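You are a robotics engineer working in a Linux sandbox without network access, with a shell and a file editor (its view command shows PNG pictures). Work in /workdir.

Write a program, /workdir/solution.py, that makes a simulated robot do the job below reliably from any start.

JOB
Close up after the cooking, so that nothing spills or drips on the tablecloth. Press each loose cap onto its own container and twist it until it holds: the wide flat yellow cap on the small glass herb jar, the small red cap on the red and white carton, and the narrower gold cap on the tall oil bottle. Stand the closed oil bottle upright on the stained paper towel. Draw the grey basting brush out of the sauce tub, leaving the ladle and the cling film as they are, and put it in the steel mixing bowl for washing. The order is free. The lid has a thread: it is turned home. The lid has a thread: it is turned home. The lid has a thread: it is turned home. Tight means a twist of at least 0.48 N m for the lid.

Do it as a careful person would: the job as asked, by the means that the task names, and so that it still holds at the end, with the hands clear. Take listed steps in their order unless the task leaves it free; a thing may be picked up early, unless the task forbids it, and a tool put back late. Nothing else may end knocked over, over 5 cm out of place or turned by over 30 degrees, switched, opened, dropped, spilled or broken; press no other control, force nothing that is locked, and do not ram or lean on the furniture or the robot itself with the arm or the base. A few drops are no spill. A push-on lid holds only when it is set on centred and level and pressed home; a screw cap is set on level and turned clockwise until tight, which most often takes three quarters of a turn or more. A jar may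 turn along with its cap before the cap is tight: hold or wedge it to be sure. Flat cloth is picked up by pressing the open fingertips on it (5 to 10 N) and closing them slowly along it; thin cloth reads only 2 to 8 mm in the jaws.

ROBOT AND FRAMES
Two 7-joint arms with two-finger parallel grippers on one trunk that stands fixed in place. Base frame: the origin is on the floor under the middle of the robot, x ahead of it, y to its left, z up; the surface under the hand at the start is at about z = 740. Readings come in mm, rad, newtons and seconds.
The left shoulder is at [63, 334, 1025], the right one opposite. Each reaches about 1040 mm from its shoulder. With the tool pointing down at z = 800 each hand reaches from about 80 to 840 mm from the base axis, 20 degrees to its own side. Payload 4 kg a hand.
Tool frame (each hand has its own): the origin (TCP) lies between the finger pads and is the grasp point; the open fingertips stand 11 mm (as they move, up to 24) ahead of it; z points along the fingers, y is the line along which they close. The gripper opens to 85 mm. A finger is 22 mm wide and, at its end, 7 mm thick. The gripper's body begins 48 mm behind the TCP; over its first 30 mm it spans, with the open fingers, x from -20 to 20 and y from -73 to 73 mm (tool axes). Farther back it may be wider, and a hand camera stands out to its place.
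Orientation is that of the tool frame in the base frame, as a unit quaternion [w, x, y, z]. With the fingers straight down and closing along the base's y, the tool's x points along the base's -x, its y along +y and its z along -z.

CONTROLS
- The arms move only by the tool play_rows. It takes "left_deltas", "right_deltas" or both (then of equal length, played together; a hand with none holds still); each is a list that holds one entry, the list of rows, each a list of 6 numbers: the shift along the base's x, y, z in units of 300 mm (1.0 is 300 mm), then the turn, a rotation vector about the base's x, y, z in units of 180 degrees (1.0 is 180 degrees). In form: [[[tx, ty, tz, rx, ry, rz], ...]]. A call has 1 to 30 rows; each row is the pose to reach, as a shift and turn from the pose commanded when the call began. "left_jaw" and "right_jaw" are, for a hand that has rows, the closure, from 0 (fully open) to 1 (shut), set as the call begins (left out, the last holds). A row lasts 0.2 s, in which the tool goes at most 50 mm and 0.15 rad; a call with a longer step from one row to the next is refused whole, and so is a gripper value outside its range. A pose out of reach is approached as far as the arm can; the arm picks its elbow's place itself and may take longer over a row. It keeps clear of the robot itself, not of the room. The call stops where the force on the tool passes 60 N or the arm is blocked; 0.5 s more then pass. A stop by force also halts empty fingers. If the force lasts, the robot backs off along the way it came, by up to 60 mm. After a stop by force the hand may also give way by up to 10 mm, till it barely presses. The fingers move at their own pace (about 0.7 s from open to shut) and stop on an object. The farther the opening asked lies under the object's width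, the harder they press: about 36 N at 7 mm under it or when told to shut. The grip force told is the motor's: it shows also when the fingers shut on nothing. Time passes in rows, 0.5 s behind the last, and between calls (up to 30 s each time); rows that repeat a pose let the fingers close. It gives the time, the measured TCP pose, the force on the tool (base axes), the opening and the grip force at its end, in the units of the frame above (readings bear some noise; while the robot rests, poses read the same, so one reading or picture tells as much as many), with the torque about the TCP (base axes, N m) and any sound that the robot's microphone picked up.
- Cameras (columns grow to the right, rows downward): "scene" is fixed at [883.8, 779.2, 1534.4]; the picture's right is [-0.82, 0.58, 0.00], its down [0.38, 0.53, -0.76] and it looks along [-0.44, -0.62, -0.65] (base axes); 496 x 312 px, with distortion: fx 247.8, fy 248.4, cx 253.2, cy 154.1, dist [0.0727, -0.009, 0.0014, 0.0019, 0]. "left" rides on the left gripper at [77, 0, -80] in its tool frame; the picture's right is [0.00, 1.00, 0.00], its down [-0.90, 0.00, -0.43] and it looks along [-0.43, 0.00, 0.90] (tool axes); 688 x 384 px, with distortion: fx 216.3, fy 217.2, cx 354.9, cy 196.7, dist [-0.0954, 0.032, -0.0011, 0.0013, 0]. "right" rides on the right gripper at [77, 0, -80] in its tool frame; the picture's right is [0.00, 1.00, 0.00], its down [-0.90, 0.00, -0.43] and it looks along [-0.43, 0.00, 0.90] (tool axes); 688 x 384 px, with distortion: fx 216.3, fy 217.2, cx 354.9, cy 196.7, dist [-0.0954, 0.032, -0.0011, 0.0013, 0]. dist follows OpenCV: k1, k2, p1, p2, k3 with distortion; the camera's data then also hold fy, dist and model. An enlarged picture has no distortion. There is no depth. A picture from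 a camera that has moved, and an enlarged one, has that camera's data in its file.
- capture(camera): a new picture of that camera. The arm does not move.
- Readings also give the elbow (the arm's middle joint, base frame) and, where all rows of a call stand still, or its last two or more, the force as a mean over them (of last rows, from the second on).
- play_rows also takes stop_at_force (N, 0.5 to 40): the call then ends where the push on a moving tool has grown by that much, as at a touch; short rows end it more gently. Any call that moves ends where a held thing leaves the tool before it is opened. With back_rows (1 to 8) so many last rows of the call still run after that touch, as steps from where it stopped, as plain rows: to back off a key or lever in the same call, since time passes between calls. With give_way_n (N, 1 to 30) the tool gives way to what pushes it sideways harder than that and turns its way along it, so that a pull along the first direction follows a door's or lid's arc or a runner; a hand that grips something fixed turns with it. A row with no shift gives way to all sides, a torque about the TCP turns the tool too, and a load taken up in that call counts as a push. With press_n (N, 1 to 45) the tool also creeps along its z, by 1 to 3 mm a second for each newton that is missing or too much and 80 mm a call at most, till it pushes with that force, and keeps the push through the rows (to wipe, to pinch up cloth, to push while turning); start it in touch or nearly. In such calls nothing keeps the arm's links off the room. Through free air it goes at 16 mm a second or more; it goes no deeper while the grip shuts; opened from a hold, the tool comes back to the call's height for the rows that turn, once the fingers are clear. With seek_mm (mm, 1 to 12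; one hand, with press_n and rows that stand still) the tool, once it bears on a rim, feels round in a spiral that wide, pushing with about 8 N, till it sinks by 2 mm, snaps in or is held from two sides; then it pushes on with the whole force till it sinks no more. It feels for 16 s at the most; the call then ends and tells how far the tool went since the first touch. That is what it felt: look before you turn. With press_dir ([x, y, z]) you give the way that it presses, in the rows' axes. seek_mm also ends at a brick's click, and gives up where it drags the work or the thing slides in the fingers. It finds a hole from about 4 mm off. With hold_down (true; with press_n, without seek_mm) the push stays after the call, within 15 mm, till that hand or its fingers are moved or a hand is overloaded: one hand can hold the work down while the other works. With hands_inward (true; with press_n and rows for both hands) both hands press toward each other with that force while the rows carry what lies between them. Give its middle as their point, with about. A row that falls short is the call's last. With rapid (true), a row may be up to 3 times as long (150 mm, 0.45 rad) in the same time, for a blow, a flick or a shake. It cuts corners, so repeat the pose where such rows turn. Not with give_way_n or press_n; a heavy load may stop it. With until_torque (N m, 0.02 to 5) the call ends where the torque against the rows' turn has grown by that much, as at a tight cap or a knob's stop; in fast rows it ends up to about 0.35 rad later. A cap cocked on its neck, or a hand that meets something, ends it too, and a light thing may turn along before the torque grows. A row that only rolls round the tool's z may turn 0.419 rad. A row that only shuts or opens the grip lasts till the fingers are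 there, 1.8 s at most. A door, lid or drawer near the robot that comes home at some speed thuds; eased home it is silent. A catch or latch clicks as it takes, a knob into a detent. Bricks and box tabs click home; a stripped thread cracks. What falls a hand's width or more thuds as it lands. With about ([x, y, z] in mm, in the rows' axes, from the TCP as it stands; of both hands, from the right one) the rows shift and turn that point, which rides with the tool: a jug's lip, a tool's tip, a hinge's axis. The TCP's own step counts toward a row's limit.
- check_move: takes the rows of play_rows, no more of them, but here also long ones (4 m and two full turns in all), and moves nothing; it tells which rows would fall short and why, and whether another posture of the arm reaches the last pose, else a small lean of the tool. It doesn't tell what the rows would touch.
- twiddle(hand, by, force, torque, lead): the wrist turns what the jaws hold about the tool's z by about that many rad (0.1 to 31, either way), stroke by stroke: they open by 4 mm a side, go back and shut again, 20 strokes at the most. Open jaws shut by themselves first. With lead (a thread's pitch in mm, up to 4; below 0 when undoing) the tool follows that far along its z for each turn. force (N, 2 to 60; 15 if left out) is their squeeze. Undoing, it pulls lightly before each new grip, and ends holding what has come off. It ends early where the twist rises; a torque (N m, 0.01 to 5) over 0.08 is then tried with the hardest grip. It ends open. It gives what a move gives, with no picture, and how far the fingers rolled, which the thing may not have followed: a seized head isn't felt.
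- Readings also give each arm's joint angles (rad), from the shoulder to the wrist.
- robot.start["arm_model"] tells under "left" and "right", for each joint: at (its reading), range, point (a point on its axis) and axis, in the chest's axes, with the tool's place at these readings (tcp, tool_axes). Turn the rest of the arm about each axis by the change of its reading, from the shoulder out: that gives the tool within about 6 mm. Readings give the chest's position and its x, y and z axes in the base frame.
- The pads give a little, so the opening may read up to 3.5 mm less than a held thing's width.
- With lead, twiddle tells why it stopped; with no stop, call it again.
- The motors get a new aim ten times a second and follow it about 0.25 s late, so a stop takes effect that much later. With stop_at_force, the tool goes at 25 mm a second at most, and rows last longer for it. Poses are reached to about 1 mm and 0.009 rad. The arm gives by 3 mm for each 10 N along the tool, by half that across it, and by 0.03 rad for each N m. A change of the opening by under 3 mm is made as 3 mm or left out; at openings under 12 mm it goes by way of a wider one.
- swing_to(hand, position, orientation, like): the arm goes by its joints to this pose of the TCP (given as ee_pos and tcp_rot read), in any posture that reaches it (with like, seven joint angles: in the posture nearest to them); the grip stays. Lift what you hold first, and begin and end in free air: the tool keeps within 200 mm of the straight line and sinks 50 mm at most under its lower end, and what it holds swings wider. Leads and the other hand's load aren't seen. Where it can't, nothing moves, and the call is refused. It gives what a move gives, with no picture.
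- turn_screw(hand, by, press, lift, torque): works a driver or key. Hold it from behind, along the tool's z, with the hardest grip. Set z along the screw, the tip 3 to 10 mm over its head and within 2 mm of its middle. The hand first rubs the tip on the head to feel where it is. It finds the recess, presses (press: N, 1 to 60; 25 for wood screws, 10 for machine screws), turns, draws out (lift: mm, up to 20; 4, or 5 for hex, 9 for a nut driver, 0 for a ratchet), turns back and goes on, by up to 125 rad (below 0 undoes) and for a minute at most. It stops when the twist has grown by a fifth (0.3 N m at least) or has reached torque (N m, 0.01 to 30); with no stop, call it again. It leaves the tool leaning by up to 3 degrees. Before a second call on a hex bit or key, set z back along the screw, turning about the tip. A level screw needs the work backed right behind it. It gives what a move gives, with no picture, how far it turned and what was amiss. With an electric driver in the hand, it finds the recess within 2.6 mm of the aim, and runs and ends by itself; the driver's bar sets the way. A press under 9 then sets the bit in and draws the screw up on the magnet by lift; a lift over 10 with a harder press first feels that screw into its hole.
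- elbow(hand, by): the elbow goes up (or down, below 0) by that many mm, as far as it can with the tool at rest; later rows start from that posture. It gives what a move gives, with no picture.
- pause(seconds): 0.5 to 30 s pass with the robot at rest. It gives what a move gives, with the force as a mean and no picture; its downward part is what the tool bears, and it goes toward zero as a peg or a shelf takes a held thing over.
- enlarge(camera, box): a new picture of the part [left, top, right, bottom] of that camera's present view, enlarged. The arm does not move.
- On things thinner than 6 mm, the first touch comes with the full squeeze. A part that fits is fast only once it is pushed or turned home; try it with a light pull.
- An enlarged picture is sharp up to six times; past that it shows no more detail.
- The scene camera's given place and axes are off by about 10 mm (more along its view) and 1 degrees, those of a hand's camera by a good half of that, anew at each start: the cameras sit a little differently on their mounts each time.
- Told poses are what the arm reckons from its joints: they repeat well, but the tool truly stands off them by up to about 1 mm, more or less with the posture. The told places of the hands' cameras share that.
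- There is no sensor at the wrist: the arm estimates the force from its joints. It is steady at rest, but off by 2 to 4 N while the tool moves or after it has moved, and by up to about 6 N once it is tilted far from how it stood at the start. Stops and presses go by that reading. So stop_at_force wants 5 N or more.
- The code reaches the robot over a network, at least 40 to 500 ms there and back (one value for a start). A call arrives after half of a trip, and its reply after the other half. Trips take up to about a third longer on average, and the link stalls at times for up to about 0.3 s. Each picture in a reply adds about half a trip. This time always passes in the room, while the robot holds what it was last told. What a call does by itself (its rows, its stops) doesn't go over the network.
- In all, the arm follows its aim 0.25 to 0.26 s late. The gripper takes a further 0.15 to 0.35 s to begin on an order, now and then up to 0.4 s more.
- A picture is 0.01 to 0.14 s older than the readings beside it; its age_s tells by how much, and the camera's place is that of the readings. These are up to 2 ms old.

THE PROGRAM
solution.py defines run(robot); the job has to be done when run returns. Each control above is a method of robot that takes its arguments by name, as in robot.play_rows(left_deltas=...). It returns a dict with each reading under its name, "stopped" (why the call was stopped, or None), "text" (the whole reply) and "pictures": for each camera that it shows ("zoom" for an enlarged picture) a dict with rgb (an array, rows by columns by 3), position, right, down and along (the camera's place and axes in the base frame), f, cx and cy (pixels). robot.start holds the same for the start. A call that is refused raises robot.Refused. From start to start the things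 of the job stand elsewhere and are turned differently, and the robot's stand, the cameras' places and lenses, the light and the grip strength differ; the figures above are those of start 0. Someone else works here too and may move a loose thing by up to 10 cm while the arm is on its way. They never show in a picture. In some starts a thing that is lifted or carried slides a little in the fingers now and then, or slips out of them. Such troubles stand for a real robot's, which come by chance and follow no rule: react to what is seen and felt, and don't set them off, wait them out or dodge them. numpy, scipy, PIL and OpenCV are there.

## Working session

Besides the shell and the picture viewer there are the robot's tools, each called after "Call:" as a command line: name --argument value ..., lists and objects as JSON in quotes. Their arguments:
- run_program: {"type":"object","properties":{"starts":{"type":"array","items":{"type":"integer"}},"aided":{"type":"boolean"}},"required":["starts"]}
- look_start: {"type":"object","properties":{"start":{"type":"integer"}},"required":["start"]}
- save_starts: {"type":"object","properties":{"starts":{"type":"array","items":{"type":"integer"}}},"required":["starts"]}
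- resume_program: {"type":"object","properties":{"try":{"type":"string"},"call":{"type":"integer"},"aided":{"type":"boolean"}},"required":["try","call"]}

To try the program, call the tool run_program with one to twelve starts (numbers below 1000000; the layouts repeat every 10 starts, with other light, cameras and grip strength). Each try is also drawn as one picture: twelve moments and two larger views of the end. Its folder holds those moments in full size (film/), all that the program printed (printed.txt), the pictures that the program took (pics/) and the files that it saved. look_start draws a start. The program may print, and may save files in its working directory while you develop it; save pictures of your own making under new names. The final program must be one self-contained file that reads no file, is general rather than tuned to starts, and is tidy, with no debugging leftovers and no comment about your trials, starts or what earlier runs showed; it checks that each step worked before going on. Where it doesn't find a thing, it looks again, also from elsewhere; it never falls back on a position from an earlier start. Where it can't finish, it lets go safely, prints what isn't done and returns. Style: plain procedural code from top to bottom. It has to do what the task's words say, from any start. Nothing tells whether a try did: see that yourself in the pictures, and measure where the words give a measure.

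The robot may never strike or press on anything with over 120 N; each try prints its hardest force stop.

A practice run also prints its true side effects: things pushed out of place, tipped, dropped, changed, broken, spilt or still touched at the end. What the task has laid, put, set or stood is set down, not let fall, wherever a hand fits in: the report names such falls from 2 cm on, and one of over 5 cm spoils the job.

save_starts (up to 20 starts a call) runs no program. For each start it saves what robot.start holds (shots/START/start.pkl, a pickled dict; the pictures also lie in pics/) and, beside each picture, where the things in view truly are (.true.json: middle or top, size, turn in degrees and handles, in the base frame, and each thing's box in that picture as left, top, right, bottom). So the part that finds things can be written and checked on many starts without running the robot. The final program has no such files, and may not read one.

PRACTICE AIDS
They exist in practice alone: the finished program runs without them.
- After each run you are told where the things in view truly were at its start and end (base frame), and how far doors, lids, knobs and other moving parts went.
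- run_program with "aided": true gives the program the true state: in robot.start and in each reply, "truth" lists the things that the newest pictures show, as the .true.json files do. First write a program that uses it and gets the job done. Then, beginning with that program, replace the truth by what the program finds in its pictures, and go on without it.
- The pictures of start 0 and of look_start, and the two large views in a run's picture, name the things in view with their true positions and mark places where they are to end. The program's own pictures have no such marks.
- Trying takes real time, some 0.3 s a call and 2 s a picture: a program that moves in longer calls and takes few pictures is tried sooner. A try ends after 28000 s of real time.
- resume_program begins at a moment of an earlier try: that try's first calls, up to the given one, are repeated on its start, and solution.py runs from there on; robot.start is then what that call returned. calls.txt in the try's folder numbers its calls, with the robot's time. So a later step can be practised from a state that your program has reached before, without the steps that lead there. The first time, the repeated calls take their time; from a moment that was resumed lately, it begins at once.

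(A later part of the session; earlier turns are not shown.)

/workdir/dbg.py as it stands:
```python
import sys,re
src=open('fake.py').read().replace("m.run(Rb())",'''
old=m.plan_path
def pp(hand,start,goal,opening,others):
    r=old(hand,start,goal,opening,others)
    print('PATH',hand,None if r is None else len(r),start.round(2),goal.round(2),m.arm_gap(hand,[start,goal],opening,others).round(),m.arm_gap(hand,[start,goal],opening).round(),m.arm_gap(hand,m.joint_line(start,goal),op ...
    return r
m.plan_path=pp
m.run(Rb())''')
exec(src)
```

```bash
cd /workdir && cat src/p3_move.py
```

```text
# ---------------------------------------------------------------- moving

def act(control, **arguments):
    reply = getattr(S["robot"], control)(**arguments)
    S["now"] = {**S["now"], **reply}
    heard(reply)  #DBG
    return reply


def pose(hand):
    w, x, y, z = S["now"][hand + "_tcp_rot"]
    return np.array(S["now"][hand + "_ee_pos"], float), Rotation.from_quat([x, y, z, w]).as_matrix()


def joints(hand):
    return np.array(S["now"][hand + "_joint angles"], float)


def jaw_width(hand):
    return S["now"][hand + "_width"]


def still_held(hand):
    grip = S[hand]["grip"]
    return grip is not None and jaw_width(hand) > grip.get("shut", OPEN) + 2


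def other_arm(hand):
    return arm_spheres(OTHER[hand], joints(OTHER[hand]), jaw_width(OTHER[hand]))[0]


def play(hand, rows, **options):
    return act("play_rows", **{hand + "_deltas": [np.asarray(rows, float).tolist()]}, **options)


def set_jaws(hand, opening):
    """Drive the fingers to that opening; 0 grips with full force."""
    play(hand, np.zeros((1, 6)), **{hand + "_jaw": float(np.clip(1 - opening / OPEN, 0, 1))})
    return jaw_width(hand)


def travel(hand, points, rots, pace=30.0, **options):
    """Take the tool through the poses in straight lines, at pace mm a row; returns why it stopped, or None."""
    pos, rot = pose(hand)
    stations = []
    for point, goal in zip(points, rots):
        turn = Rotation.from_matrix(goal @ rot.T).as_rotvec()
        count = int(max(np.linalg.norm(point - pos) / pace, np.linalg.norm(turn) / min(0.135, pace / 200))) + 1
        stations += [(pos + f * (point - pos), Rotation.from_rotvec(f * turn).as_matrix() @ rot)
                     for f in np.arange(1, count + 1) / count]
        pos, rot = point, goal
    pos, rot = pose(hand)
    for first in range(0, len(stations), 23):
        part = stations[first:first + 23]
        reply = play(hand, [np.r_[(p - pos) / 300, Rotation.from_matrix(r @ rot.T).as_rotvec() / np.pi]
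                            for p, r in part], **options)
        pos, rot = part[-1]
        if reply["stopped"]:
            return reply["stopped"]
        if np.linalg.norm(pose(hand)[0] - pos) > 12:
            return "the arm fell short"
    return None


def move(hand, pos, rot=None, pace=30.0, **options):
    """A straight move that must not meet anything."""
    stopped = travel(hand, [np.asarray(pos, float)], [pose(hand)[1] if rot is None else rot], pace, **options)
    if stopped:
        raise Trouble(f"{hand} hand: {stopped}")


def settle(hand, pos, rot):
    """Take out what is left of the way to a pose."""
    for _ in range(3):
        now, tool = pose(hand)
        shift, turn = pos - now, Rotation.from_matrix(rot @ tool.T).as_rotvec()
        if np.linalg.norm(shift) < 0.4 and np.linalg.norm(turn) < 0.005:
            break
        play(hand, [0.6 * np.r_[shift / 300, turn / np.pi]])


def hop(hand, pos, rot, q, splits=2):
    """One swing by the joints, in halves if the arm refuses it whole."""
    x, y, z, w = Rotation.from_matrix(rot).as_quat().tolist()
    try:
        reply = act("swing_to", hand=hand, position=np.asarray(pos, float).tolist(), orientation=[w, x, y, z],
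                    like=q.tolist())
    except S["robot"].Refused as refusal:
        if not splits:
            raise Trouble(f"{hand} hand: {refusal}")
        half = (joints(hand) + q) / 2
        hop(hand, *(part[0] for part in forward(hand, half)[:2]), half, splits - 1)
        return hop(hand, pos, rot, q, splits - 1)
    if reply["stopped"]:
        raise Trouble(f"{hand} hand: {reply['stopped']}")


def free_posture(hand, pos, rot, need=15.0):
    """A posture for that pose that is clear of everything, preferably near the present one, or None."""
    found = postures(hand, pos, rot)[:8]
    if len(found):
        gaps = arm_gap(hand, found, jaw_width(hand), other_arm(hand))
        costs = np.arange(len(found)) * 0.15 + np.abs(found - joints(hand)).max(1) - np.minimum(gaps, 40) / 40
        for k in np.argsort(costs):
            if gaps[k] > need:
                return found[k]
    return None


def go(hand, pos, rot, q=None, any_posture=False):
    """Bring a hand to a pose through free air, round the other arm and all that stands on the table."""
    q = free_posture(hand, pos, rot) if q is None else q
    if q is None:
        raise Trouble(f"the {hand} hand cannot reach {np.round(pos)}")
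    glide = plan_glide(hand, pos, rot, q, jaw_width(hand), other_arm(hand))
    note("go", hand, pos.round(), "glide" if glide else "swing")  #DBG
    if glide:
        stopped = travel(hand, *glide, pace=42)
        if stopped and "fell short" not in stopped:
            raise Trouble(f"{hand} hand: {stopped}")
        note("  off", stopped, (joints(hand) - q).round(2))  #DBG
        if not stopped and (any_posture or np.abs(joints(hand) - q).max() < (0.15 if rot[2, 2] > -0.8 else 0.45)):
            return
    path = plan_path(hand, joints(hand), q, jaw_width(hand), other_arm(hand))
    if path is None:
        raise Trouble(f"the {hand} hand has no free way to {np.round(pos)}")
    stops, last = [], joints(hand)
    for corner in path:
        tcps = forward(hand, np.linspace(last, corner, 9))[0]
        bulge = np.linalg.norm(tcps - np.linspace(tcps[0], tcps[-1], 9), axis=1).max()
        stops += list(np.linspace(last, corner, int(np.sqrt(bulge / 30)) + 2)[1:])
        last = corner
    for stop in stops[:-1]:
        hop(hand, *(part[0] for part in forward(hand, stop)[:2]), stop)
    hop(hand, pos, rot, q)


def raise_hand(hand):
    """Lift a hand straight up over all that stands on the table, as far as it goes freely."""
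    pos, rot = pose(hand)
    for top in (1130, 1070, 1000):
        line = np.linspace(pos, np.r_[pos[:2], top], 7)[1:]
        way = follow(hand, joints(hand), line, rot) if pos[2] < top - 10 else None
        if way is not None:
            gaps = arm_gap(hand, way, jaw_width(hand), other_arm(hand))
            if gaps.min() > min(gaps[0], 15) - 2:
                travel(hand, line[-1:], [rot], pace=40)
                return


def go_high(hand, pos):
    """Bring a hand to a place high over the table, trusting nothing to stand where it stood."""
    S["wary"] = True
    S["wary"] = bool(arm_gap(hand, joints(hand), jaw_width(hand))[0] > 0)
    try:
        go(hand, np.asarray(pos, float), from_above(np.pi, 0.3))
    finally:
        S["wary"] = False


def park(hand):
    if np.linalg.norm(pose(hand)[0] - LOOKOUTS[hand][0]) > 10:
        raise_hand(hand)
        go_high(hand, LOOKOUTS[hand][0])
```

```bash
cd /workdir && cat src/p6_steps.py
```

```text
# ---------------------------------------------------------------- taking and letting go

def squeeze(hand):
    """Shut the fingers on what the hand has come for, gently on the carton."""
    grip = S[hand]["grip"]
    grip["shut"] = grip["width"] - 5 if grip["name"] == "carton" else 0.0
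    got = set_jaws(hand, grip["shut"])
    log("took " + grip["name"], hand)  #DBG
    under, over = {"brush": (8, 8)}.get(grip["name"], (3.5, 1.2) if grip["name"] in CAPS else (4.5, 4.5))
    if not still_held(hand) or not -under < got - grip["width"] < over:
        raise Trouble(f"the {grip['name']} is not in the fingers")


def approach(hand, name, grip):
    """Bring the open fingers round a thing by the planned way."""
    set_jaws(hand, grip["opening"])
    go(hand, grip["before"], grip["rot"], grip["q"])
    S[hand]["grip"] = dict(grip, name=name)
    back = grip["before"] - grip["pos"]
    move(hand, grip["pos"] + back * (28 if name in CAPS else 55) / np.linalg.norm(back), grip["rot"])
    move(hand, grip["pos"], grip["rot"], stop_at_force=12)
    settle(hand, grip["pos"], grip["rot"])


def take(hand, name, grip):
    approach(hand, name, grip)
    squeeze(hand)


def take_from_above(name, plan):
    """Plan a grip, measure the thing with the hand turned as for that grip, plan again and take it."""
    grip = plan()
    locate(name, grip and grip["yaw"])
    grip = plan()
    if grip is None:
        raise Trouble(f"no room to take the {name}")
    take("right", name, grip)
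    return grip


def lower(hand, pos, rot, margin=20.0):
    """Bring what the hand carries down until it bears, about where the tool is at that pose."""
    if pose(hand)[0][2] > pos[2] + margin:
        move(hand, pos + margin * UP, rot, pace=25)
    travel(hand, [pos - margin * UP], [rot], pace=3, stop_at_force=7)
    log("lowered", hand)  #DBG
    S[hand]["load"] = NOTHING


def release(hand):
    """Open the fingers and draw them away as they came, or more steeply where that way is not free."""
    grip, S[hand]["grip"], S[hand]["load"] = S[hand]["grip"], None, NOTHING
    if grip is None:
        return
    set_jaws(hand, grip["opening"])
    pos, rot = pose(hand)
    back = grip["before"] - grip["pos"]
    back = rot @ grip["rot"].T @ back if back[:2].any() else back
    ends, gaps = [pos + share * back + (1 - share) * 130 * UP for share in (1, 0.6, 0.25, 0)], []
    for end in ends:
        way = follow(hand, joints(hand), np.linspace(pos, end, 5)[1:], rot)
        gaps.append(-1e3 if way is None else
                    arm_gap(hand, way[1:], grip["opening"], without=(grip["name"],), table=False).min())
    travel(hand, [ends[np.argmax(np.minimum(gaps, 3))]], [rot], pace=25)


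def back_off():
    """Stand down a container and let go of all that bears on the table; a lifted cap or brush stays in hand."""
    for hand in HANDS[::-1]:
        grip, (pos, rot) = S[hand]["grip"], pose(hand)
        lifted = still_held(hand) and len(S[hand]["load"]) > 0
        if lifted and grip["name"] not in CAP_OF:
            travel(hand, [pos + 50 * UP], [rot], stop_at_force=25)
            continue
        if lifted:
            travel(hand, [np.r_[pos[:2], grip["pos"][2] - 20]], [rot], pace=4, stop_at_force=7)
        release(hand)


def put_down():
    """Return a cap or brush that is still in hand to where it was picked up."""
    for hand in HANDS[::-1]:
        grip = S[hand]["grip"]
        if still_held(hand):
            go(hand, grip["before"], grip["rot"], grip["q"])
            lower(hand, grip["pos"], grip["rot"])
            if grip["name"] in CAPS:
                THINGS[grip["name"]] = [grip["pos"][0], grip["pos"][1], 0.0]
        release(hand)
        if grip is not None:
            park(hand)


# ---------------------------------------------------------------- containers

def carry(hand, name, goal, spins):
    """Lift a gripped container, carry it low over the table and stand it down.

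    A container that slips lands between the fingers and would be dragged over, so the hand dips at
    each step of the way and stops if it feels the table.
    """
    route = plan_carry(hand, joints(hand), name, S[hand]["grip"]["width"], goal, spins, LIFTS)
    if route is None:
        raise Trouble(f"no way to carry the {name}")
    S[hand]["load"] = np.array([[0.0, 0.0, 0.0, 20.0]])
    points = (route["tcps"][:, None] + np.outer(BOB, UP)).reshape(-1, 3)
    rots = np.repeat(route["tools"], len(BOB), axis=0)
    stopped = travel(hand, points[:1], rots[:1], pace=12)
    log("lifted %s %d" % (name, route["lift"]), hand)  #DBG
    stopped = stopped or travel(hand, points[1:-1], rots[1:-1], stop_at_force=9)
    log("carried " + name, hand)  #DBG
    pos, rot = pose(hand)
    spun = rot @ rots[0].T
    foot = pos + spun @ np.r_[THINGS[name][:2] - points[0, :2], 0]
    THINGS[name] = [foot[0], foot[1], THINGS[name][2] + np.arctan2(spun[1, 0], spun[0, 0])]
    if stopped or not still_held(hand):
        raise Trouble(f"the {name} no longer hangs free in the fingers")
    lower(hand, route["tcps"][-1] - route["lift"] * UP, route["tools"][-1])
    release(hand)
    locate(name)


def move_container(name, place):
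    """Move a container along the table with the right hand."""
    grip = take_from_above(name, lambda: plan_shift(name, place, GRIP_ROOM - 2, LIFTS[:2])
                           or plan_shift(name, place, GRIP_ROOM - 2, LIFTS[2:]))
    carry("right", name, place, [grip["spin"]])


def make_room(name):
    """Move containers aside until the cap can be gripped and its container held; returns the hold."""
    cap = CAP_OF[name]
    for _ in range(5):
        hold = (cap not in THINGS or plan_top_grip(cap, GRIP_ROOM)) and plan_hold(name, HOLD_ROOM)
        room = None if hold else plan_room(name)
        if room is None:
            break
        note("room", room)  #DBG
        S["homes"].setdefault(room[0], THINGS[room[0]])
        move_container(*room)
    return hold or hold_for(name)


def hold_for(name):
    hold = plan_hold(name, HOLD_ROOM - 4)
    if hold is None:
        raise Trouble(f"no room to hold the {name}")
    return hold


def stand_bottle():
    if not still_held("left"):
        locate("bottle")
        make_room("bottle")
        park("right")
        take("left", "bottle", hold_for("bottle"))
    park("right")
    along = pose("left")[1][:, 2]
    carry("left", "bottle", THINGS["towel"], np.radians([-90, -110, -70, -130]) - np.arctan2(along[1], along[0]))


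# ---------------------------------------------------------------- caps

def roll_hand(angle, pace, sink=0.0, **options):
    """Turn the right hand clockwise about the upright."""
    count = int(abs(angle) / pace) + 1
    return play("right", np.linspace(0, 1, count + 1)[1:, None] * [0, 0, -sink / 300, 0, 0, -angle / np.pi], **options)


def on_rim(name):
    """Where the right TCP is when the foot of the cap that it holds is level with the container's rim."""
    diameter, tips = TOP_GRIPS[CAP_OF[name]]
    return at(THINGS[name], TOP_HEIGHT[name] + tips + tip_length(diameter))


def depth_on(name):
    return on_rim(name)[2] - pose("right")[0][2]


def over_mouth(name, hold):
    """The right hand's pose and posture a little over a container, ready to twist."""
    pos, rot = on_rim(name) + 40 * UP, from_above(hold["twist"]["yaw"])
    return pos, rot, inverse("right", pos, rot, hold["twist"]["q"])[0][0]


def check_cap(cap):
    if not still_held("right") or cap_has_slid(cap):
        raise Trouble(f"the {cap} has slipped in the fingers")


def press_home(name):
    """Press the cap down over the neck, feeling for it if the cap bears on the rim."""
    for options in ({}, {"seek_mm": 5}, {}):
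        play("right", np.zeros((2 if options else 12, 6)), press_n=10, **options)
        log("press %.1f %s" % (depth_on(name), options))  #DBG
        if -2.5 < depth_on(name) - CAP_DEPTH[name] < 6:
            return
    raise Trouble(f"the {CAP_OF[name]} does not go over the neck of the {name}")


def set_cap_on(name, hold):
    """Pick the cap up, lower it onto its container, hold that and press the cap over the neck."""
    cap = CAP_OF[name]
    grip = take_from_above(cap, lambda: plan_top_grip(cap, GRIP_ROOM - 2))
    del THINGS[cap]
    S["right"]["load"] = np.array([[0.0, 0.0, 15.0, 21.0]])
    move("right", grip["pos"] + 40 * UP, pace=15)
    check_cap(cap)
    locate(name, hold["twist"]["yaw"])
    hold = hold_for(name)
    z = hold["rot"][:, 2]; note(f"hold {name} az{np.degrees(np.arctan2(z[1], z[0])):.0f} dip{np.degrees(np.arcsin(-z[2])):.0f} {'up' if hold['rot'][2, 0] > 0 else 'dn'} z{hold['pos'][2] - 740:.0f} w{hold['width']:.0f} st{hold['twist']['stroke']:.1f} used {hold['twist']['used']:.1f} yaw {hold['twist']['yaw']:.2f}")  #DBG
    pos, rot, q = over_mouth(name, hold)
    go("right", pos, rot, q)
    check_cap(cap)
    move("right", on_rim(name) + 4 * UP, rot, pace=15, stop_at_force=12)
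    settle("right", on_rim(name) + 4 * UP, rot)
    if not travel("right", [on_rim(name) - (CAP_DEPTH[name] + 9) * UP], [rot], pace=2, stop_at_force=7):
        raise Trouble(f"the {name} is not under its cap")
    log("touch %.1f" % depth_on(name))  #DBG
    check_cap(cap)
    take("left", name, hold)
    press_home(name)
    S["right"]["load"], S["turned"][name] = NOTHING, 0.0
    return hold


def grip_loose_cap(name):
    """Hold a container whose cap already sits on it, and grip the cap."""
    locate(name)
    hold, diameter = hold_for(name), CAPS[CAP_OF[name]][0]
    before, rot, q = over_mouth(name, hold)
    approach("right", CAP_OF[name], {"pos": on_rim(name) - CAP_DEPTH[name] * UP, "before": before, "rot": rot, "q": q,
                                     "width": diameter, "opening": diameter + 12})
    take("left", name, hold)
    squeeze("right")
    play("right", np.zeros((2, 6)), press_n=10, seek_mm=3)
    return hold


def regrip(name, angle):
    """Let go of the cap, turn the hand by that angle and grip it again."""
    set_jaws("right", CAPS[CAP_OF[name]][0] + 10)
    roll_hand(angle, 0.3)
    roll_hand(0, 1, sink=CAP_DEPTH[name] - depth_on(name))
    squeeze("right")


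def ease_sideways():
    """Give way to a sideways push on the cap, which would keep its thread from taking."""
    for _ in range(2):
        push = np.array(S["now"]["right_wrist_force"][:2])
        if np.hypot(*push) > 5:
            play("right", [np.r_[0.25 * push / 300, 0, 0, 0, 0]])
            log("eased")  #DBG


def twist_between_hands():
    """The twist on the cap, as the mean of what the two hands feel."""
    return (S["now"]["right_torque"][2] - S["now"]["left_torque"][2]) / 2


def twist_home(name, twist):
    """Turn the cap clockwise, stroke by stroke, until it is tight."""
    rest, used, total, slow, felt = twist_between_hands(), twist["used"], 0.0, 0, []
    while total < 3 * np.pi and slow < (9 if name == "jar" else 14):
        if twist["stroke"] - used < 0.1:
            regrip(name, -used)
            rest, used = (rest + twist_between_hands()) / 2, 0.0
        if not slow:
            ease_sideways()
        before = yaw_of(pose("right")[1])
        reply = roll_hand(0.06, 0.031) if slow else roll_hand(twist["stroke"] - used, 0.1, until_torque=0.35)
        if not (still_held("right") and still_held("left")):
            raise Trouble(f"the {name} or its cap has left the fingers")
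        step = wrapped(before - yaw_of(pose("right")[1]))
        used, total = used + step, total + step
        felt.append(twist_between_hands() - rest)
        log("twist %.2f depth %.1f felt %.2f" % (total, depth_on(name), felt[-1]))  #DBG
        if np.mean(felt[-2:]) > TIGHT - 0.05 and felt[-1] > TIGHT:
            break
        slow = slow + 1 if reply["stopped"] or max(felt[-2:]) > 0.25 or slow == 1 else 0
    S["turned"][name] = S["turned"].get(name, 0.0) + total
    if np.mean(sorted(felt)[-2:]) < TIGHT_ENOUGH:
        raise Trouble(f"the cap of the {name} does not come tight")
    print(f"The cap of the {name} is tight: {max(felt):.2f} N m after {S['turned'][name]:.1f} rad.")


def close(name):
    require(name)
    if S["capped"][name]:
        locate(name)
    if not S["capped"][name]:
        require(CAP_OF[name])
    hold = make_room(name)
    hold = grip_loose_cap(name) if S["capped"][name] else set_cap_on(name, hold)
    S["capped"][name] = True
    twist_home(name, hold["twist"])
    release("right")
    locate(name)
    if not S["capped"][name]:
        raise Trouble(f"the cap is not on the {name}")
    S["done"].add(name)
    if name == "bottle":
        stand_bottle()
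    release("left")


# ---------------------------------------------------------------- brush

def plan_brush_grip(hand):
    """A grip from above, or None: on the handle, or on the thicker neck where a rim lies close under the brush."""
    neck, yaw = S["brush"]
    height = neck[2] - TABLE
    on_handle = [(at(neck + reach * heading(yaw), 3 if height < 25 else height - 8), 10.0) for reach in (24, 50)]
    for rot in from_above(yaw + np.array([np.pi, 0])):
        for tips, width in [(neck - 2 * UP, 29.0)] if height > 60 else on_handle:
            pos = tips + tip_length(width) * UP
            q = free_posture(hand, pos + 130 * UP, rot)
            way = None if q is None else follow(hand, q, [pos + 60 * UP, pos], rot)
            if way is not None and np.abs(way[:, 6]).max() < 2.8 and \
                    gap_to_prisms(arm_spheres(hand, way, width + 20), prisms(THINGS)).min() > 4:
                return {"pos": pos, "before": pos + 130 * UP, "rot": rot, "q": q, "width": width, "opening": width + 20}
    return None


def lift_brush(hand):
    """Pick the brush up; returns its neck and its axes in the tool frame."""
    locate_brush(hand)
    (neck, yaw), grip = S["brush"], plan_brush_grip(hand)
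    if grip is None:
        raise Trouble("the brush is out of reach")
    take(hand, "brush", grip)
    reaches = np.arange(-70, 180, 20)
    S[hand]["load"] = np.c_[(neck + reaches[:, None] * heading(yaw) - grip["pos"]) @ grip["rot"], np.where(reaches < 10, 20, 10)]
    move(hand, grip["pos"] + 30 * UP, pace=8)
    move(hand, grip["before"], pace=25)
    log("lifted brush", hand)  #DBG
    if not still_held(hand):
        raise Trouble("the brush has slipped")
    return grip["rot"].T @ (neck - grip["pos"]), grip["rot"].T @ turned(UP, yaw)


def plan_laying(hand, held, places):
    """The first of the places for the brush (neck, yaw, slope) that the hand can serve: it and the hand's pose."""
    opening = S[hand]["grip"]["opening"]
    for neck, yaw, slope in places:
        rot = turned(UP, yaw) @ turned([0, 1, 0], -slope) @ held[1].T
        pos = neck - rot @ held[0]
        if gap_to_bowl(placed(hand_spheres(opening), pos + np.outer([-12, 20, 60], UP), [rot] * 3)) < 6:
            continue
        q = free_posture(hand, pos + 145 * UP, rot)
        way = None if q is None else follow(hand, q, [pos + 60 * UP, pos], rot)
        if way is not None and np.abs(way[:, 6]).max() < 2.8 and \
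                gap_to_prisms(arm_spheres(hand, way, opening), prisms(set(THINGS) - {"bowl"})).min() > 15:
            return (neck, yaw), pos, rot, q
    raise Trouble("no room to lay the brush down")


def lay_brush(hand, held, places):
    S["brush"], pos, rot, q = plan_laying(hand, held, places)
    note("lay", S["brush"])  #DBG
    go(hand, pos + 145 * UP, rot, q)
    if not still_held(hand):
        raise Trouble("the brush has slipped")
    lower(hand, pos, rot, 25)
    release(hand)


def places_in_bowl():
    """Bristles on the bottom and handle on the rim, pointing away from the other things if it can."""
    yaws = sorted(np.radians(np.arange(-180, 180, 20)), key=lambda yaw: -np.cos(yaw + 1.3))
    return [(at(THINGS["bowl"], 60) + 12 * heading(yaw), yaw, 0.48) for yaw in yaws]


def places_on_towel():
    return [(at(THINGS["towel"], 10) + [-10, -20, 0], yaw, 0.0) for yaw in (-0.95, -0.75, -1.2, 0.0, 3.14, 2.25, 0.75)]


def move_brush():
    """Bring the brush to the bowl; where that takes another hand or grip, it goes by way of the stained towel."""
    if not brush_is_in_bowl():
        find_brush()
        if plan_brush_grip("right") is None:
            park("right")
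            lay_brush("left", lift_brush("left"), places_on_towel())
            park("left")
        held = lift_brush("right")
        locate("bowl")
        lay_brush("right", held, places_in_bowl() + places_on_towel())
        neck, yaw = S["brush"]
        THINGS["brush"] = [*(neck + 75 * heading(yaw))[:2], yaw]
        if not brush_is_in_bowl():
            del THINGS["brush"]
            raise Trouble("the brush is not in the bowl")
    S["done"].add("brush")


# ---------------------------------------------------------------- the job

def bottle_is_on_towel():
    seen = "bottle" in THINGS and "towel" in THINGS and S["upright"].get("bottle")
    return seen and np.abs(np.subtract(THINGS["bottle"], THINGS["towel"])[:2]).max() < 65


def open_steps():
    """What is still to do, in order: what is amiss, the step that mends it and its arguments."""
    steps = [] if "brush" in S["done"] else [("the brush is not in the bowl", move_brush, ())]
    steps += [(f"the {name} is not closed", close, (name,)) for name in CAP_OF
              if name not in S["done"] or not S["capped"].get(name)]
    if not bottle_is_on_towel():
        steps.append(("the bottle does not stand on the towel", stand_bottle if "bottle" in S["done"] else None, ()))
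    steps += [(f"the {name} is not to be seen standing", None, ()) for name in CAP_OF if name not in THINGS]
    for name, home in reversed(list(S["homes"].items())):
        away = np.subtract(THINGS.get(name, home), home)
        if name != "bottle" and (np.hypot(*away[:2]) > 25 or abs(wrapped(away[2], np.pi)) > 0.25):
            steps.append((f"the {name} is not back in its place", move_container, (name, home)))
    return steps


def run(robot):
    S.update(robot=robot, now=robot.start, edge=200.0, middle=0.0, wary=False, calibrated=False,
             capped={}, upright={}, turned={}, homes={}, done=set())
    load_arms(robot.start)
    tried = []
    for attempt in range(6 * TRIES):
        try:
            if not S["calibrated"]:
                calibrate_cameras(LOOKOUT_SHIFTS[attempt % len(LOOKOUT_SHIFTS)])
            back_off()
            survey()
            put_down()
            steps = [step for step in open_steps() if step[1] and tried.count(step[0]) < TRIES]
            if not steps:
                break
            lack, step, arguments = steps[0]
            tried.append(lack)
            note("STEP", lack)  #DBG
            step(*arguments)
        except (Trouble, robot.Refused) as trouble:
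            note("TROUBLE", trouble)  #DBG
            print(f"Looking again: {trouble}.")
    for step, arguments in ((back_off, ()), (put_down, ()), (park, ("left",)), (park, ("right",))):
        try:
            step(*arguments)
        except (Trouble, robot.Refused) as trouble:
            print(f"While clearing the hands: {trouble}.")
    undone = [lack for lack, _, _ in open_steps()]
    print("Not done: " + "; ".join(undone) + "." if undone else "Done.")
```

```bash
cd /workdir && cat src/p4_see.py
```

```text
# ---------------------------------------------------------------- reading pictures

def lens_pose(picture):
    """Place and axes (right, down, along) of the camera, with its mount's measured error taken out."""
    axes = np.array([picture["right"], picture["down"], picture["along"]], float).T
    error = S[picture["hand"]]["camera"]
    return picture["position"] + axes @ error[:3], axes @ turned(error[3:], 1.0)


def project(picture, points):
    place, axes = lens_pose(picture)
    seen = (np.asarray(points, float) - place) @ axes
    x, y = (seen[..., k] / np.maximum(seen[..., 2], 1.0) for k in range(2))
    if picture.get("dist") is not None:
        k1, k2, p1, p2, _ = picture["dist"]
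        r2 = np.minimum(x * x + y * y, 4.0)
        gain = 1 + k1 * r2 + k2 * r2 * r2
        x, y = x * gain + 2 * p1 * x * y + p2 * (r2 + 2 * x * x), y * gain + p1 * (r2 + 2 * y * y) + 2 * p2 * x * y
    return np.stack([picture["cx"] + picture["f"] * x, picture["cy"] + picture.get("fy", picture["f"]) * y], -1)


def on_level(picture, pixel, height):
    """Where the ray through a pixel of an enlarged picture is that high over the table."""
    place, axes = lens_pose(picture)
    ray = axes @ [pixel[0] - picture["cx"], pixel[1] - picture["cy"], picture["f"]]
    return (place + ray * (TABLE + height - place[2]) / ray[2])[:2]


def developed(picture, hand):
    """The picture with its colours as shares of the tablecloth's white."""
    rgb = np.asarray(picture["rgb"], np.float32)
    least = cv2.blur(rgb, (5, 5)).min(2)
    low, high = np.percentile(least, (80, 96))
    white = np.median(rgb[(least >= low) & (least <= high)], axis=0)
    cast = S[hand].setdefault("cast", white / white.mean())
    return dict(picture, hand=hand, rgb=rgb / (cast * white.mean()))


def colours(picture, points):
    """The colours that a picture shows at a grid of points; NaN outside it."""
    pixels = project(picture, points).astype(np.float32)
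    return cv2.remap(picture["rgb"], pixels, None, cv2.INTER_LINEAR, borderValue=(np.nan,) * 3)


def ramp(values, zero, one):
    return np.clip((values - zero) / (one - zero), 0, 1)


def likeness(rgb, kind):
    """How much colours look like a kind of surface, from 0 to 1."""
    logs = np.log(rgb + 0.05)
    red, yellow, light = logs[..., 0] - logs[..., 1], logs[..., 1] - logs[..., 2], rgb.mean(-1)
    if kind == "red":
        return ramp(red, 0.3, 0.6) * ramp(yellow, 0.3, 0.18)
    if kind == "yellow":
        return ramp(yellow, 0.25, 0.5) * ramp(red, 0.06, 0.13) * ramp(red, 0.45, 0.35)
    if kind == "lemon":
        return ramp(yellow, 0.5, 1.0) * ramp(red, 0.06, 0.13) * ramp(red, 0.45, 0.35)
    if kind == "herbs":
        return ramp(yellow, 0.12, 0.3) * ramp(red, 0.06, -0.01)
    if kind == "glass":
        return ramp(yellow - red, 0.0, 0.08) * ramp(light, 0.85, 0.65) * ramp(red, 0.16, 0.1)
    if kind == "bore":
        return ramp(light, 0.38, 0.24) * ramp(red, 0.0, 0.04) * ramp(red, 0.22, 0.15) * ramp(yellow, 0.26, 0.18)
    if kind == "slate":
        return ramp(red + yellow, -0.03, -0.1) * ramp(light, 0.9, 0.75) * ramp(light, 0.25, 0.4)
    if kind == "paper":
        return ramp(rgb[..., 0], 0.8, 1.15)
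    if kind == "light":
        return rgb.max(-1)
    plain = ramp(np.hypot(red, yellow), 0.22, 0.12)
    return plain * (ramp(light, 0.5, 0.75) if kind == "white" else ramp(light, 0.7, 0.4))


def level_map(pictures, xs, ys, height, kind):
    """The likeness on a level grid, as a mean over the pictures in which steep views count most."""
    points = np.stack(np.broadcast_arrays(xs[:, None], ys, TABLE + height), -1)
    total, weights = 0.0, 1e-3
    for picture in pictures:
        like = likeness(colours(picture, points), kind)
        rays = picture["position"] - points
        weight = np.isfinite(like) * (rays[..., 2] / np.linalg.norm(rays, axis=-1)) ** 2
        total, weights = total + weight * np.nan_to_num(like), weights + weight
    return (total / weights).astype(np.float32)


def stencil(bands, reach, yaw):
    """Weights on a square grid that take the mean over each band round a core of the thing."""
    u = reach[:, None] * np.cos(yaw) + reach * np.sin(yaw)
    v = reach * np.cos(yaw) - reach[:, None] * np.sin(yaw)
    total = 0.0
    for (middle, long, wide, taper), inner, outer, weight in bands:
        a, b = np.abs(u - middle) - long, np.abs(v) - wide - taper * (u - middle)
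        distance = np.hypot(np.maximum(a, 0), np.maximum(b, 0)) + np.minimum(np.maximum(a, b), 0)
        step = reach[1] - reach[0]
        band = ramp(distance, inner - step / 2, inner + step / 2) * ramp(distance, outer + step / 2, outer - step / 2)
        total = total + weight * band / band.sum()
    return total.astype(np.float32)


def search(pictures, marks, low, high, step, yaws=(0.0,), rises=(0.0,), barred=()):
    """The best fit of a thing's marks between two corners on the table: [x, y, yaw], rise and score."""
    size = max(np.hypot(abs(core[0]) + core[1], core[2]) + outer for _, _, core, _, outer, _ in marks)
    rim = int(size / step) + 1
    wide_xs, wide_ys = (low[k] + step * np.arange(-rim, int((high[k] - low[k]) / step) + rim + 1) for k in range(2))
    xs, ys = wide_xs[rim:-rim], wide_ys[rim:-rim]
    penalty = sum(9.0 * (np.hypot(xs[:, None] - x, ys - y) < 30) for x, y, _ in barred)
    layers = sorted({mark[:2] for mark in marks})
    maps = {rise: [level_map(pictures, wide_xs, wide_ys, height + rise, kind) for height, kind in layers] for rise in rises}
    best = None
    for yaw in yaws:
        stencils = [stencil([mark[2:] for mark in marks if mark[:2] == layer], step * np.arange(-rim, rim + 1), yaw)
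                    for layer in layers]
        for rise in rises:
            scores = sum(cv2.matchTemplate(a, b, cv2.TM_CCORR) for a, b in zip(maps[rise], stencils)) - penalty
            if best is None or scores.max() > best[0].max():
                best = scores, yaw, rise
    scores, yaw, rise = best
    i, j = np.unravel_index(scores.argmax(), scores.shape)
    hill = np.maximum(scores - scores[i, j] + 0.06, 0) * (np.hypot(xs[:, None] - xs[i], ys - ys[j]) < 10 * step)
    return [hill.sum(1) @ xs / hill.sum(), hill.sum(0) @ ys / hill.sum(), yaw], rise, float(scores[i, j])


def search_near(pictures, marks, place, reach, step, **options):
    return search(pictures, marks, np.subtract(place[:2], reach), np.add(place[:2], reach), step, **options)


# A mark is a band that should look like a kind of surface (or, with a weight below 0, should not):
# height, kind, core, inner and outer distance from the core, weight. A core is a point or a level
# quadrangle: its middle along the thing, half length, half width and taper.
POINT = (0, 0, 0, 0)


def patch(height, kind, radius, inner, outer, core=POINT):
    return [(height, kind, core, -200, radius, 1.0), (height, kind, core, inner, outer, -1.0)]


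def border(height, kind, radius, band, weight=1.0, core=POINT):
    return [(height, kind, core, radius - band, radius, weight), (height, kind, core, radius, radius + band, -weight)]


FROM_AFAR = {
    "bottle": [(height, "glass", POINT, -1, radius, 1 / 6)
               for height, radius in ((20, 24), (80, 24), (140, 24), (190, 24), (240, 10), (275, 10))],
    "carton": [(121, "red", POINT, 17, 24, 1.0), (121, "red", POINT, 52, 64, -1.0)],
    "jar": patch(66, "herbs", 10, 26, 36) + patch(106, "yellow", 16, 26, 36),
    "bowl": [(110, "dark", POINT, 70, 106, 1.0), (110, "dark", POINT, 118, 140, -1.0)],
    "yellow cap": patch(18, "lemon", 17, 24, 32),
    "gold cap": patch(20, "yellow", 13, 20, 28),
    "red cap": patch(11, "red", 10, 18, 28),
}
FROM_NEAR = {
    "bottle": border(268, "bore", 8.3, 3, 0.6) + border(288, "light", 10.3, 2, 0.5)
    + [(195, "glass", POINT, 20, 29, 0.4), (195, "glass", POINT, -1, 9, -0.4)],
    "carton": [(122, "red", POINT, 11, 15.8, -1.0), (122, "red", POINT, 15.8, 19, 1.0)],
    "jar": border(88, "herbs", 12.5, 2),
    "bowl": border(110, "dark", 109, 8),
    "yellow cap": border(18, "yellow", 18.8, 3),
    "gold cap": border(20, "yellow", 15.6, 3),
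    "red cap": border(11, "red", 12.8, 3),
}
CAPPED = {
    "bottle": border(294, "yellow", 15.8, 3),
    "carton": [(138, "red", POINT, 10, 12.5, 0.7), (122, "red", POINT, 14.6, 15.8, -0.7),
               (122, "red", POINT, 17, 22, 0.3), (122, "red", POINT, 47, 52, -0.3)],
    "jar": border(106, "yellow", 19, 3),
}
OUTLINES = {"bottle": border(195, "white", 11, 3, -1.0, (0, 20, 20, 0)),
            "carton": border(121, "red", 0, 4, 1.0, (0, 37, 23.5, 0))}
TOWEL = patch(0, "paper", 0, 0, 40, (0, 125, 114, 0))
# The brush's head and bristles, lying flat and on edge, measured from the middle of the head's neck.
BRUSH_VIEWS = (border(9, "slate", 0, 7, 0.6, (-17, 26, 16, -0.19)) + border(9, "dark", 0, 7, 0.4, (-64, 20, 19, 0)),
               border(15, "slate", 0, 7, 0.6, (-17, 26, 9, 0)) + border(15, "dark", 0, 7, 0.4, (-64, 20, 8, 0)))


def blanked(pictures, shapes):
    """The pictures with upright prisms blanked out, so that neither they nor what they cover count."""
    angles = np.linspace(0, 2 * np.pi, 16, endpoint=False) + 0.01
    circle = np.c_[np.cos(angles), np.sin(angles)]
    pictures = [dict(picture, rgb=picture["rgb"].copy()) for picture in pictures]
    for picture in pictures:
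        for x, y, yaw, long, wide, corner, height in shapes:
            plan = np.sign(circle) * (long - corner, wide - corner) + circle * (corner + 4)
            plan = plan @ turned(UP, yaw)[:2, :2].T + (x, y)
            corners = project(picture, [at(point, z) for point in plan for z in (0, height)])
            cv2.fillConvexPoly(picture["rgb"], cv2.convexHull(corners.astype(np.int32)), (np.nan,) * 3)
    return pictures


def fit_camera(hand, pictures):
    """Find how a hand camera sits on its mount from pictures of the yellow cap; returns the misfit in mm."""
    height, radius = CAPS["yellow cap"][1], 19.13
    angles, radii = np.linspace(0, 2 * np.pi, 90), np.arange(0.05, 26, 0.1)
    spokes = np.array([heading(angle) for angle in angles])[:, None] * radii[:, None]
    S[hand]["camera"], sights = np.zeros(6), []
    for picture in pictures:
        middle = at(search_near([picture], FROM_NEAR["yellow cap"], THINGS["yellow cap"], 35, 0.4)[0], height)
        seen = 0.1 * np.median(np.nansum(likeness(colours(picture, middle + spokes), "yellow"), axis=1))
        sights.append((project(picture, middle), seen / (picture["position"][2] - middle[2])))

    def misfits(values):
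        S[hand]["camera"] = values[:6] * (1, 1, 1, 0.002, 0.002, 0.002)
        rows = [(*(on_level(picture, pixel, height) - values[6:]),
                 3 * (size * (lens_pose(picture)[0][2] - TABLE - height) - radius))
                for picture, (pixel, size) in zip(pictures, sights)]
        return np.r_[np.ravel(rows), values[:6] / 20]

    best = least_squares(misfits, np.r_[np.zeros(6), THINGS["yellow cap"][:2]]).x
    return np.abs(misfits(best)[:-6]).max()
```

```bash
cd /workdir && cat src/p5_look.py; cat src/dbg.py; cat carr.sh
```

```text
# ---------------------------------------------------------------- looking

def capture(hand):
    picture = act("capture", camera=hand)["pictures"][hand]
    save(picture, "wide")  #DBG
    return developed(picture, hand)


def enlarge(hand, point, span):
    """An enlarged picture of about span mm round a point."""
    pos, rot = pose(hand)
    lens = dict(S["robot"].start["pictures"][hand], hand=hand, position=pos + rot @ CAMERA,
                **dict(zip(("right", "down", "along"), CAMERA_AXES @ rot.T)))
    u, v = project(lens, point)
    half = max(span / 2 * lens["f"] / ((point - lens["position"]) @ lens["along"]), 32)
    box = np.clip((u - half * 1.3, v - half, u + half * 1.3, v + half), 0, np.shape(lens["rgb"])[1::-1] * 2)
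    picture = act("enlarge", camera=hand, box=box.astype(int).tolist())["pictures"]["zoom"]
    save(picture, "zoom")  #DBG
    return developed(picture, hand)


def hover(hand, point, yaw=None, heights=(200, 280, 360, 430), room=25):
    """Bring a hand's camera straight above a point."""
    yaw = yaw_of(pose(hand)[1]) if yaw is None else yaw
    for height in heights:
        for turn in (0, 0.5, -0.5, 1, -1, 1.6, -1.6, 2.3, -2.3, 3.1):
            rot = from_above(yaw + turn)
            pos = point + UP * height - rot @ CAMERA
            if gap_to_room(placed(hand_and_load(hand, jaw_width(hand)), pos, rot))[0] > room:
                q = free_posture(hand, pos, rot, room)
                if q is not None and abs(q[6]) < 2.7:
                    return go(hand, pos, rot, q, any_posture=True)
    raise Trouble(f"the {hand} hand has no place to look at {np.round(point)} from")


def require(*names):
    for name in names:
        if name not in THINGS:
            raise Trouble(f"the {name} is not to be seen")


def examine(name, yaw=None):
    """Measure a thing from straight above, and see whether it wears its cap; returns the picture, or None."""
    hand = "left" if THINGS[name][1] > S["middle"] + 170 else "right"
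    hand = "right" if still_held("left") or still_held("right") else hand
    if S[OTHER[hand]]["grip"] is None and np.hypot(*(pose(OTHER[hand])[0][:2] - THINGS[name][:2])) < 250:
        park(OTHER[hand])
    for _ in range(3):
        aim = at(THINGS[name], TOP_HEIGHT[name])
        if name == "bowl":
            hover(hand, aim, yaw, (280, 360))
            picture, step = capture(hand), 1.5
        else:
            hover(hand, aim, yaw)
            picture, step = enlarge(hand, aim, 130), 0.4
        fits = [search_near([picture], marks[name], aim, 45, step) for marks in (FROM_NEAR, CAPPED) if name in marks]
        best = int(np.argmax([score for _, _, score in fits]))
        place, _, score = fits[best]
        note("examine", name, np.round(place, 1), [round(f[2], 2) for f in fits])  #DBG
        if score < 0.42:
            return None
        if name in OUTLINES:
            turns = np.arange(0, np.pi if name == "carton" else np.pi / 2, 0.03)
            outline, _, centred = search_near([picture], OUTLINES[name], place, 1, 1, yaws=turns)
            place[2] = THINGS[name][2] + wrapped(outline[2] - THINGS[name][2], np.pi)
            S["upright"][name] = centred > 0.18
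        THINGS[name], S["capped"][name] = place, best == 1
        if np.hypot(*(place[:2] - aim[:2])) < 8 * step / 0.4:
            return picture
    return None


def locate(name, yaw=None):
    require(name)
    picture = examine(name, yaw)
    if picture is None:
        raise Trouble(f"the {name} is no longer where it was")
    return picture


def look_from_above(hand, shift):
    places, pictures = LOOKOUTS[hand], []
    for place in places[::-1] if hand == "left" or pose(hand)[0][1] > places[1][1] else places:
        go_high(hand, np.add(place, shift))
        pictures.append(capture(hand))
    return pictures


def look_round(shift):
    """Pictures of the whole table from high above."""
    for hand in HANDS:
        raise_hand(hand)
    try:
        pictures = look_from_above("left", shift)
    except Trouble:
        park("right")
        pictures = look_from_above("left", shift)
    return pictures + look_from_above("right", shift)


def find_table(pictures):
    """The table's near edge, and the towel, which tells where along the table the dishes stand."""
    xs = np.arange(100, 500, 2.0)
    white = np.median(level_map(pictures, xs, np.arange(-700, 300, 10.0), 0, "white"), axis=1)
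    edge = xs[np.argmax(np.cumsum(0.5 - white))]
    towel, _, score = search(pictures, TOWEL, (edge + 100, -200), (edge + 250, 500), 4)
    note("towel", edge, np.round(towel), round(score, 2))  #DBG
    if score < 0.25:
        raise Trouble("the towel is not to be seen")
    THINGS["towel"] = towel
    S.update(edge=edge, middle=towel[1] - 238, towel_score=score)


def follow_towel(pictures):
    """Take up a new place of the towel where it shows there as plainly as at first."""
    place, _, score = search_near(pictures, TOWEL, THINGS["towel"], 110, 4)
    note("towel", np.round(place), round(score, 2))  #DBG
    if score > 0.85 * S["towel_score"]:
        THINGS["towel"] = place


def sight(name, pictures, barred=()):
    """The likeliest place of a thing in pictures from high above, or None."""
    low, high = (S["edge"] - 10, -850), (S["edge"] + 340, S["middle"] + (100 if name == "bowl" else 380))
    place, _, score = search(pictures, FROM_AFAR[name], low, high, 4, barred=barred)
    note("find", name, np.round(place), round(score, 2))  #DBG
    return place if score > 0.2 else None


def calibrate(hand):
    """Look at the yellow cap from two heights and two opposite sides to learn how a camera sits."""
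    park(OTHER[hand])
    aim, pictures = at(THINGS["yellow cap"], TOP_HEIGHT["yellow cap"]), []
    for height, yaw in ((400, -1.57), (200, -1.57), (200, 1.57), (400, 1.57)):
        hover(hand, aim, yaw, (height, height + 60, height + 160), 40)
        pictures.append(enlarge(hand, aim, 120))
    misfit = fit_camera(hand, pictures)
    note("calibrated", hand, S[hand]["camera"].round(3), round(misfit, 2))  #DBG
    if not misfit < 0.9:
        S[hand]["camera"] = np.zeros(6)
        raise Trouble(f"the pictures of the {hand} camera do not agree")


def calibrate_cameras(shift):
    """Find the things roughly, calibrate both hand cameras and then measure the table."""
    views = pictures = look_round(shift)
    find_table(pictures)
    for name in FROM_AFAR:
        place = sight(name, pictures)
        if place is not None:
            THINGS[name] = place
        pictures = blanked(pictures, prisms([name]))
    require("bottle", "yellow cap")
    for hand in HANDS:
        calibrate(hand)
    THINGS.clear()
    find_table(views)
    S["calibrated"] = True


def find(name, pictures):
    """Search the pictures for a thing, and look closely at any likely place where it was not known to be."""
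    known, barred = THINGS.pop(name, None), []
    while name not in THINGS and len(barred) < 3:
        place = sight(name, pictures, barred)
        if place is None:
            return
        if known is not None and np.hypot(place[0] - known[0], place[1] - known[1]) < 15:
            THINGS[name] = known
            return
        THINGS[name] = place[:2] + [0.0 if known is None else known[2]]
        if examine(name) is None:
            barred.append(THINGS.pop(name))


def is_loose(name):
    """Whether a thing should be on the table, being neither in hand nor on its container."""
    in_hand = still_held("right") and S["right"]["grip"]["name"] == name
    return not in_hand and not any(cap == name and S["capped"].get(container) for container, cap in CAP_OF.items())


def survey():
    """Bring all that is known of the table up to date, looking from further places for what is missing."""
    missing = list(FROM_AFAR)
    for shift in LOOKOUT_SHIFTS:
        pictures = look_round(shift)
        follow_towel(pictures)
        for name in FROM_AFAR:
            if not is_loose(name):
                THINGS.pop(name, None)
            elif name in missing:
                find(name, pictures)
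            pictures = blanked(pictures, prisms([name]))
        S["views"] = pictures
        for container, cap in CAP_OF.items():
            if container in THINGS and cap not in THINGS and is_loose(cap):
                examine(container)
        missing = [name for name in FROM_AFAR if name not in THINGS and is_loose(name)]
        if not missing:
            return


def cap_has_slid(cap):
    """Whether the cap in the right hand no longer reaches to both ends of its place between the fingers."""
    diameter, height = CAPS[cap]
    foot = tip_length(diameter) + TOP_GRIPS[cap][1]
    near, far = np.array([diameter / 2, 0, foot]), np.array([-diameter / 2, 0, foot - height])
    along = (far - near) / np.linalg.norm(far - near)
    points = np.array([near + 5.3 * along, far - 1.2 * along])[:, None] + np.linspace(-2, 2, 9)[:, None] * [0, 1, 0]
    pos, rot = pose("right")
    logs = np.log(colours(enlarge("right", pos + rot @ [0, 0, 12], 75), pos + points @ rot.T).mean(1) + 0.01)
    tints = logs[:, 0] - logs[:, 1] if cap == "red cap" else logs[:, 1] - logs[:, 2]
    note("in hand", cap, tints.round(2))  #DBG
    return not tints.min() > 0.3


def find_brush():
    """Find the brush's neck and the heading of its handle in pictures of the whole table."""
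    for shift in LOOKOUT_SHIFTS:
        pictures = look_round(shift) if any(shift) else S["views"]
        fits = [search(pictures, marks, (S["edge"], -850), (S["edge"] + 520, S["middle"] + 650), 4,
                       yaws=np.radians(np.arange(0, 360, 15)), rises=(10, 40, 70, 100)) for marks in BRUSH_VIEWS]
        place, height, score = max(fits, key=lambda fit: fit[2])
        note("find brush", np.round(place, 1), height, [round(fit[2], 2) for fit in fits])  #DBG
        if score > 0.3:
            S["brush"] = (at(place, height), place[2])
            return
    raise Trouble("the brush is not to be seen")


def locate_brush(hand):
    """Measure the brush from both sides."""
    neck, yaw = S["brush"]
    pictures, fits = [], []
    for side in (-55, 55):
        hover(hand, neck - 30 * heading(yaw) + side * heading(yaw + np.pi / 2), heights=(270, 350, 430))
        pictures.append(enlarge(hand, neck - 30 * heading(yaw), 260))
    for marks in BRUSH_VIEWS:
        place, height, _ = search_near(pictures, marks, neck, 36, 2, yaws=yaw + np.radians(np.arange(-25, 26, 5)),
                                       rises=neck[2] - TABLE + np.arange(-24, 25, 6))
        fits.append(search_near(pictures, marks, place, 4, 0.8, yaws=place[2] + np.radians(np.arange(-4, 5, 2)),
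                                rises=height + np.arange(-6, 7, 1.5)))
    place, height, score = max(fits, key=lambda fit: fit[2])
    note("brush", np.round(place, 2), height, [round(fit[2], 2) for fit in fits])  #DBG
    if score < 0.4:
        raise Trouble("the brush is no longer where it was")
    S["brush"] = (at(place, max(height, 9)), place[2])


def brush_is_in_bowl():
    score = search_near([locate("bowl")], patch(40, "slate", 11, 32, 42), THINGS["bowl"], 80, 2)[2]
    note("in bowl", round(score, 2))  #DBG
    return score > 0.4


def save(p, tag):
    import pickle, os
    S["n"] = S.get("n", 0) + 1
    pickle.dump({"pic": p, "pose": {h: pose(h) for h in HANDS}, "things": dict(THINGS), "w": {h: jaw_width(h) for h in HANDS}, "cam": {h: (S[h]["camera"], S[h].get("cast")) for h in HANDS}}, open(f"d{S['n']:03d}_{tag}.pkl", "wb"))
def note(*a):
    with open("notes.txt", "a") as f: print(S["now"]["time_s"], f"#{S.get('n', 0)}c{S.get('calls', 0)}", *a, file=f)
def log(tag, h="right"):
    r = S["now"]
    ex = [l for l in r['text'].split('\n') if not l.startswith(('left_', 'right_', 'time_s', 'chest', 'left joints', 'right joints', 'stopped', 'head pan'))]
    note(tag, h[0], r[h + '_ee_pos'], 'F', r[h + '_wrist_force'], 'Tz', r['right_torque'][2], r['left_torque'][2],
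          'w', r[h + '_width'], r[h + '_grip_force'], (r['stopped'] or '')[:70], ex or "")
def heard(r):
    S["calls"] = S.get("calls", 0) + 1
    ex = [l for l in r['text'].split('\n') if any(w in l.lower() for w in ('sound', 'heard', 'thud', 'click', 'crack', 'left the tool'))]
    if ex: note("HEARD call", S["calls"], ex)
# sh carr.sh runs... : container carries, troubles
for s in "$@"; do echo "== $s"; grep -E "took (carton|bottle|jar)|lifted (carton|bottle|jar)|carried|lowered|TROUBLE|eased|seek" $s/notes.txt | python3 -c "
import sys,re
last={}
for l in sys.stdin:
    if 'TROUBLE' in l or 'eased' in l or 'seek' in l: print('   ',re.sub(r' Tz.*','',l.strip())[:130]); continue
    m=re.match(r'(\S+) #\d+c(\d+) (\w+) ?(\w*).* ([lr]) \[(.*?)\] F \[(.*?)\].* w (\S+) (\S+)(.*)',l)
    if not m: continue
    t,c,what,name,h,p,F,w,g,rest=m.groups(); p=[float(v) for v in p.split(',')]; F=[float(v) for v in F.split(',')]
    if what=='took': last[h]=dict(name=name,z=p[2],F=F[2],g=g,w=w,p=p,t=float(t))
    elif h in last and what=='lifted': last[h].update(lifted=(round(p[2]-last[h]['z'],1),F[2]),t=float(t))
    elif h in last and what=='carried': d=last[h]; d['carried']=1; print('  c',c,h,d['name'],'F0',d['F'],'lifted',d['lifted'],'carried',round(p[2]-d['z'],1),F[2],'by',round(((p[0]-d['p'][0])**2+(p[1]-d['p'][1])**2)**.5),'in',round(float(t)-d['t']),'s',rest[:20])
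    elif what=='lowered' and h in last and 'carried' in last[h]: d=last.pop(h); print('       down at',round(p[2]-d['z'],1))
"; done
```

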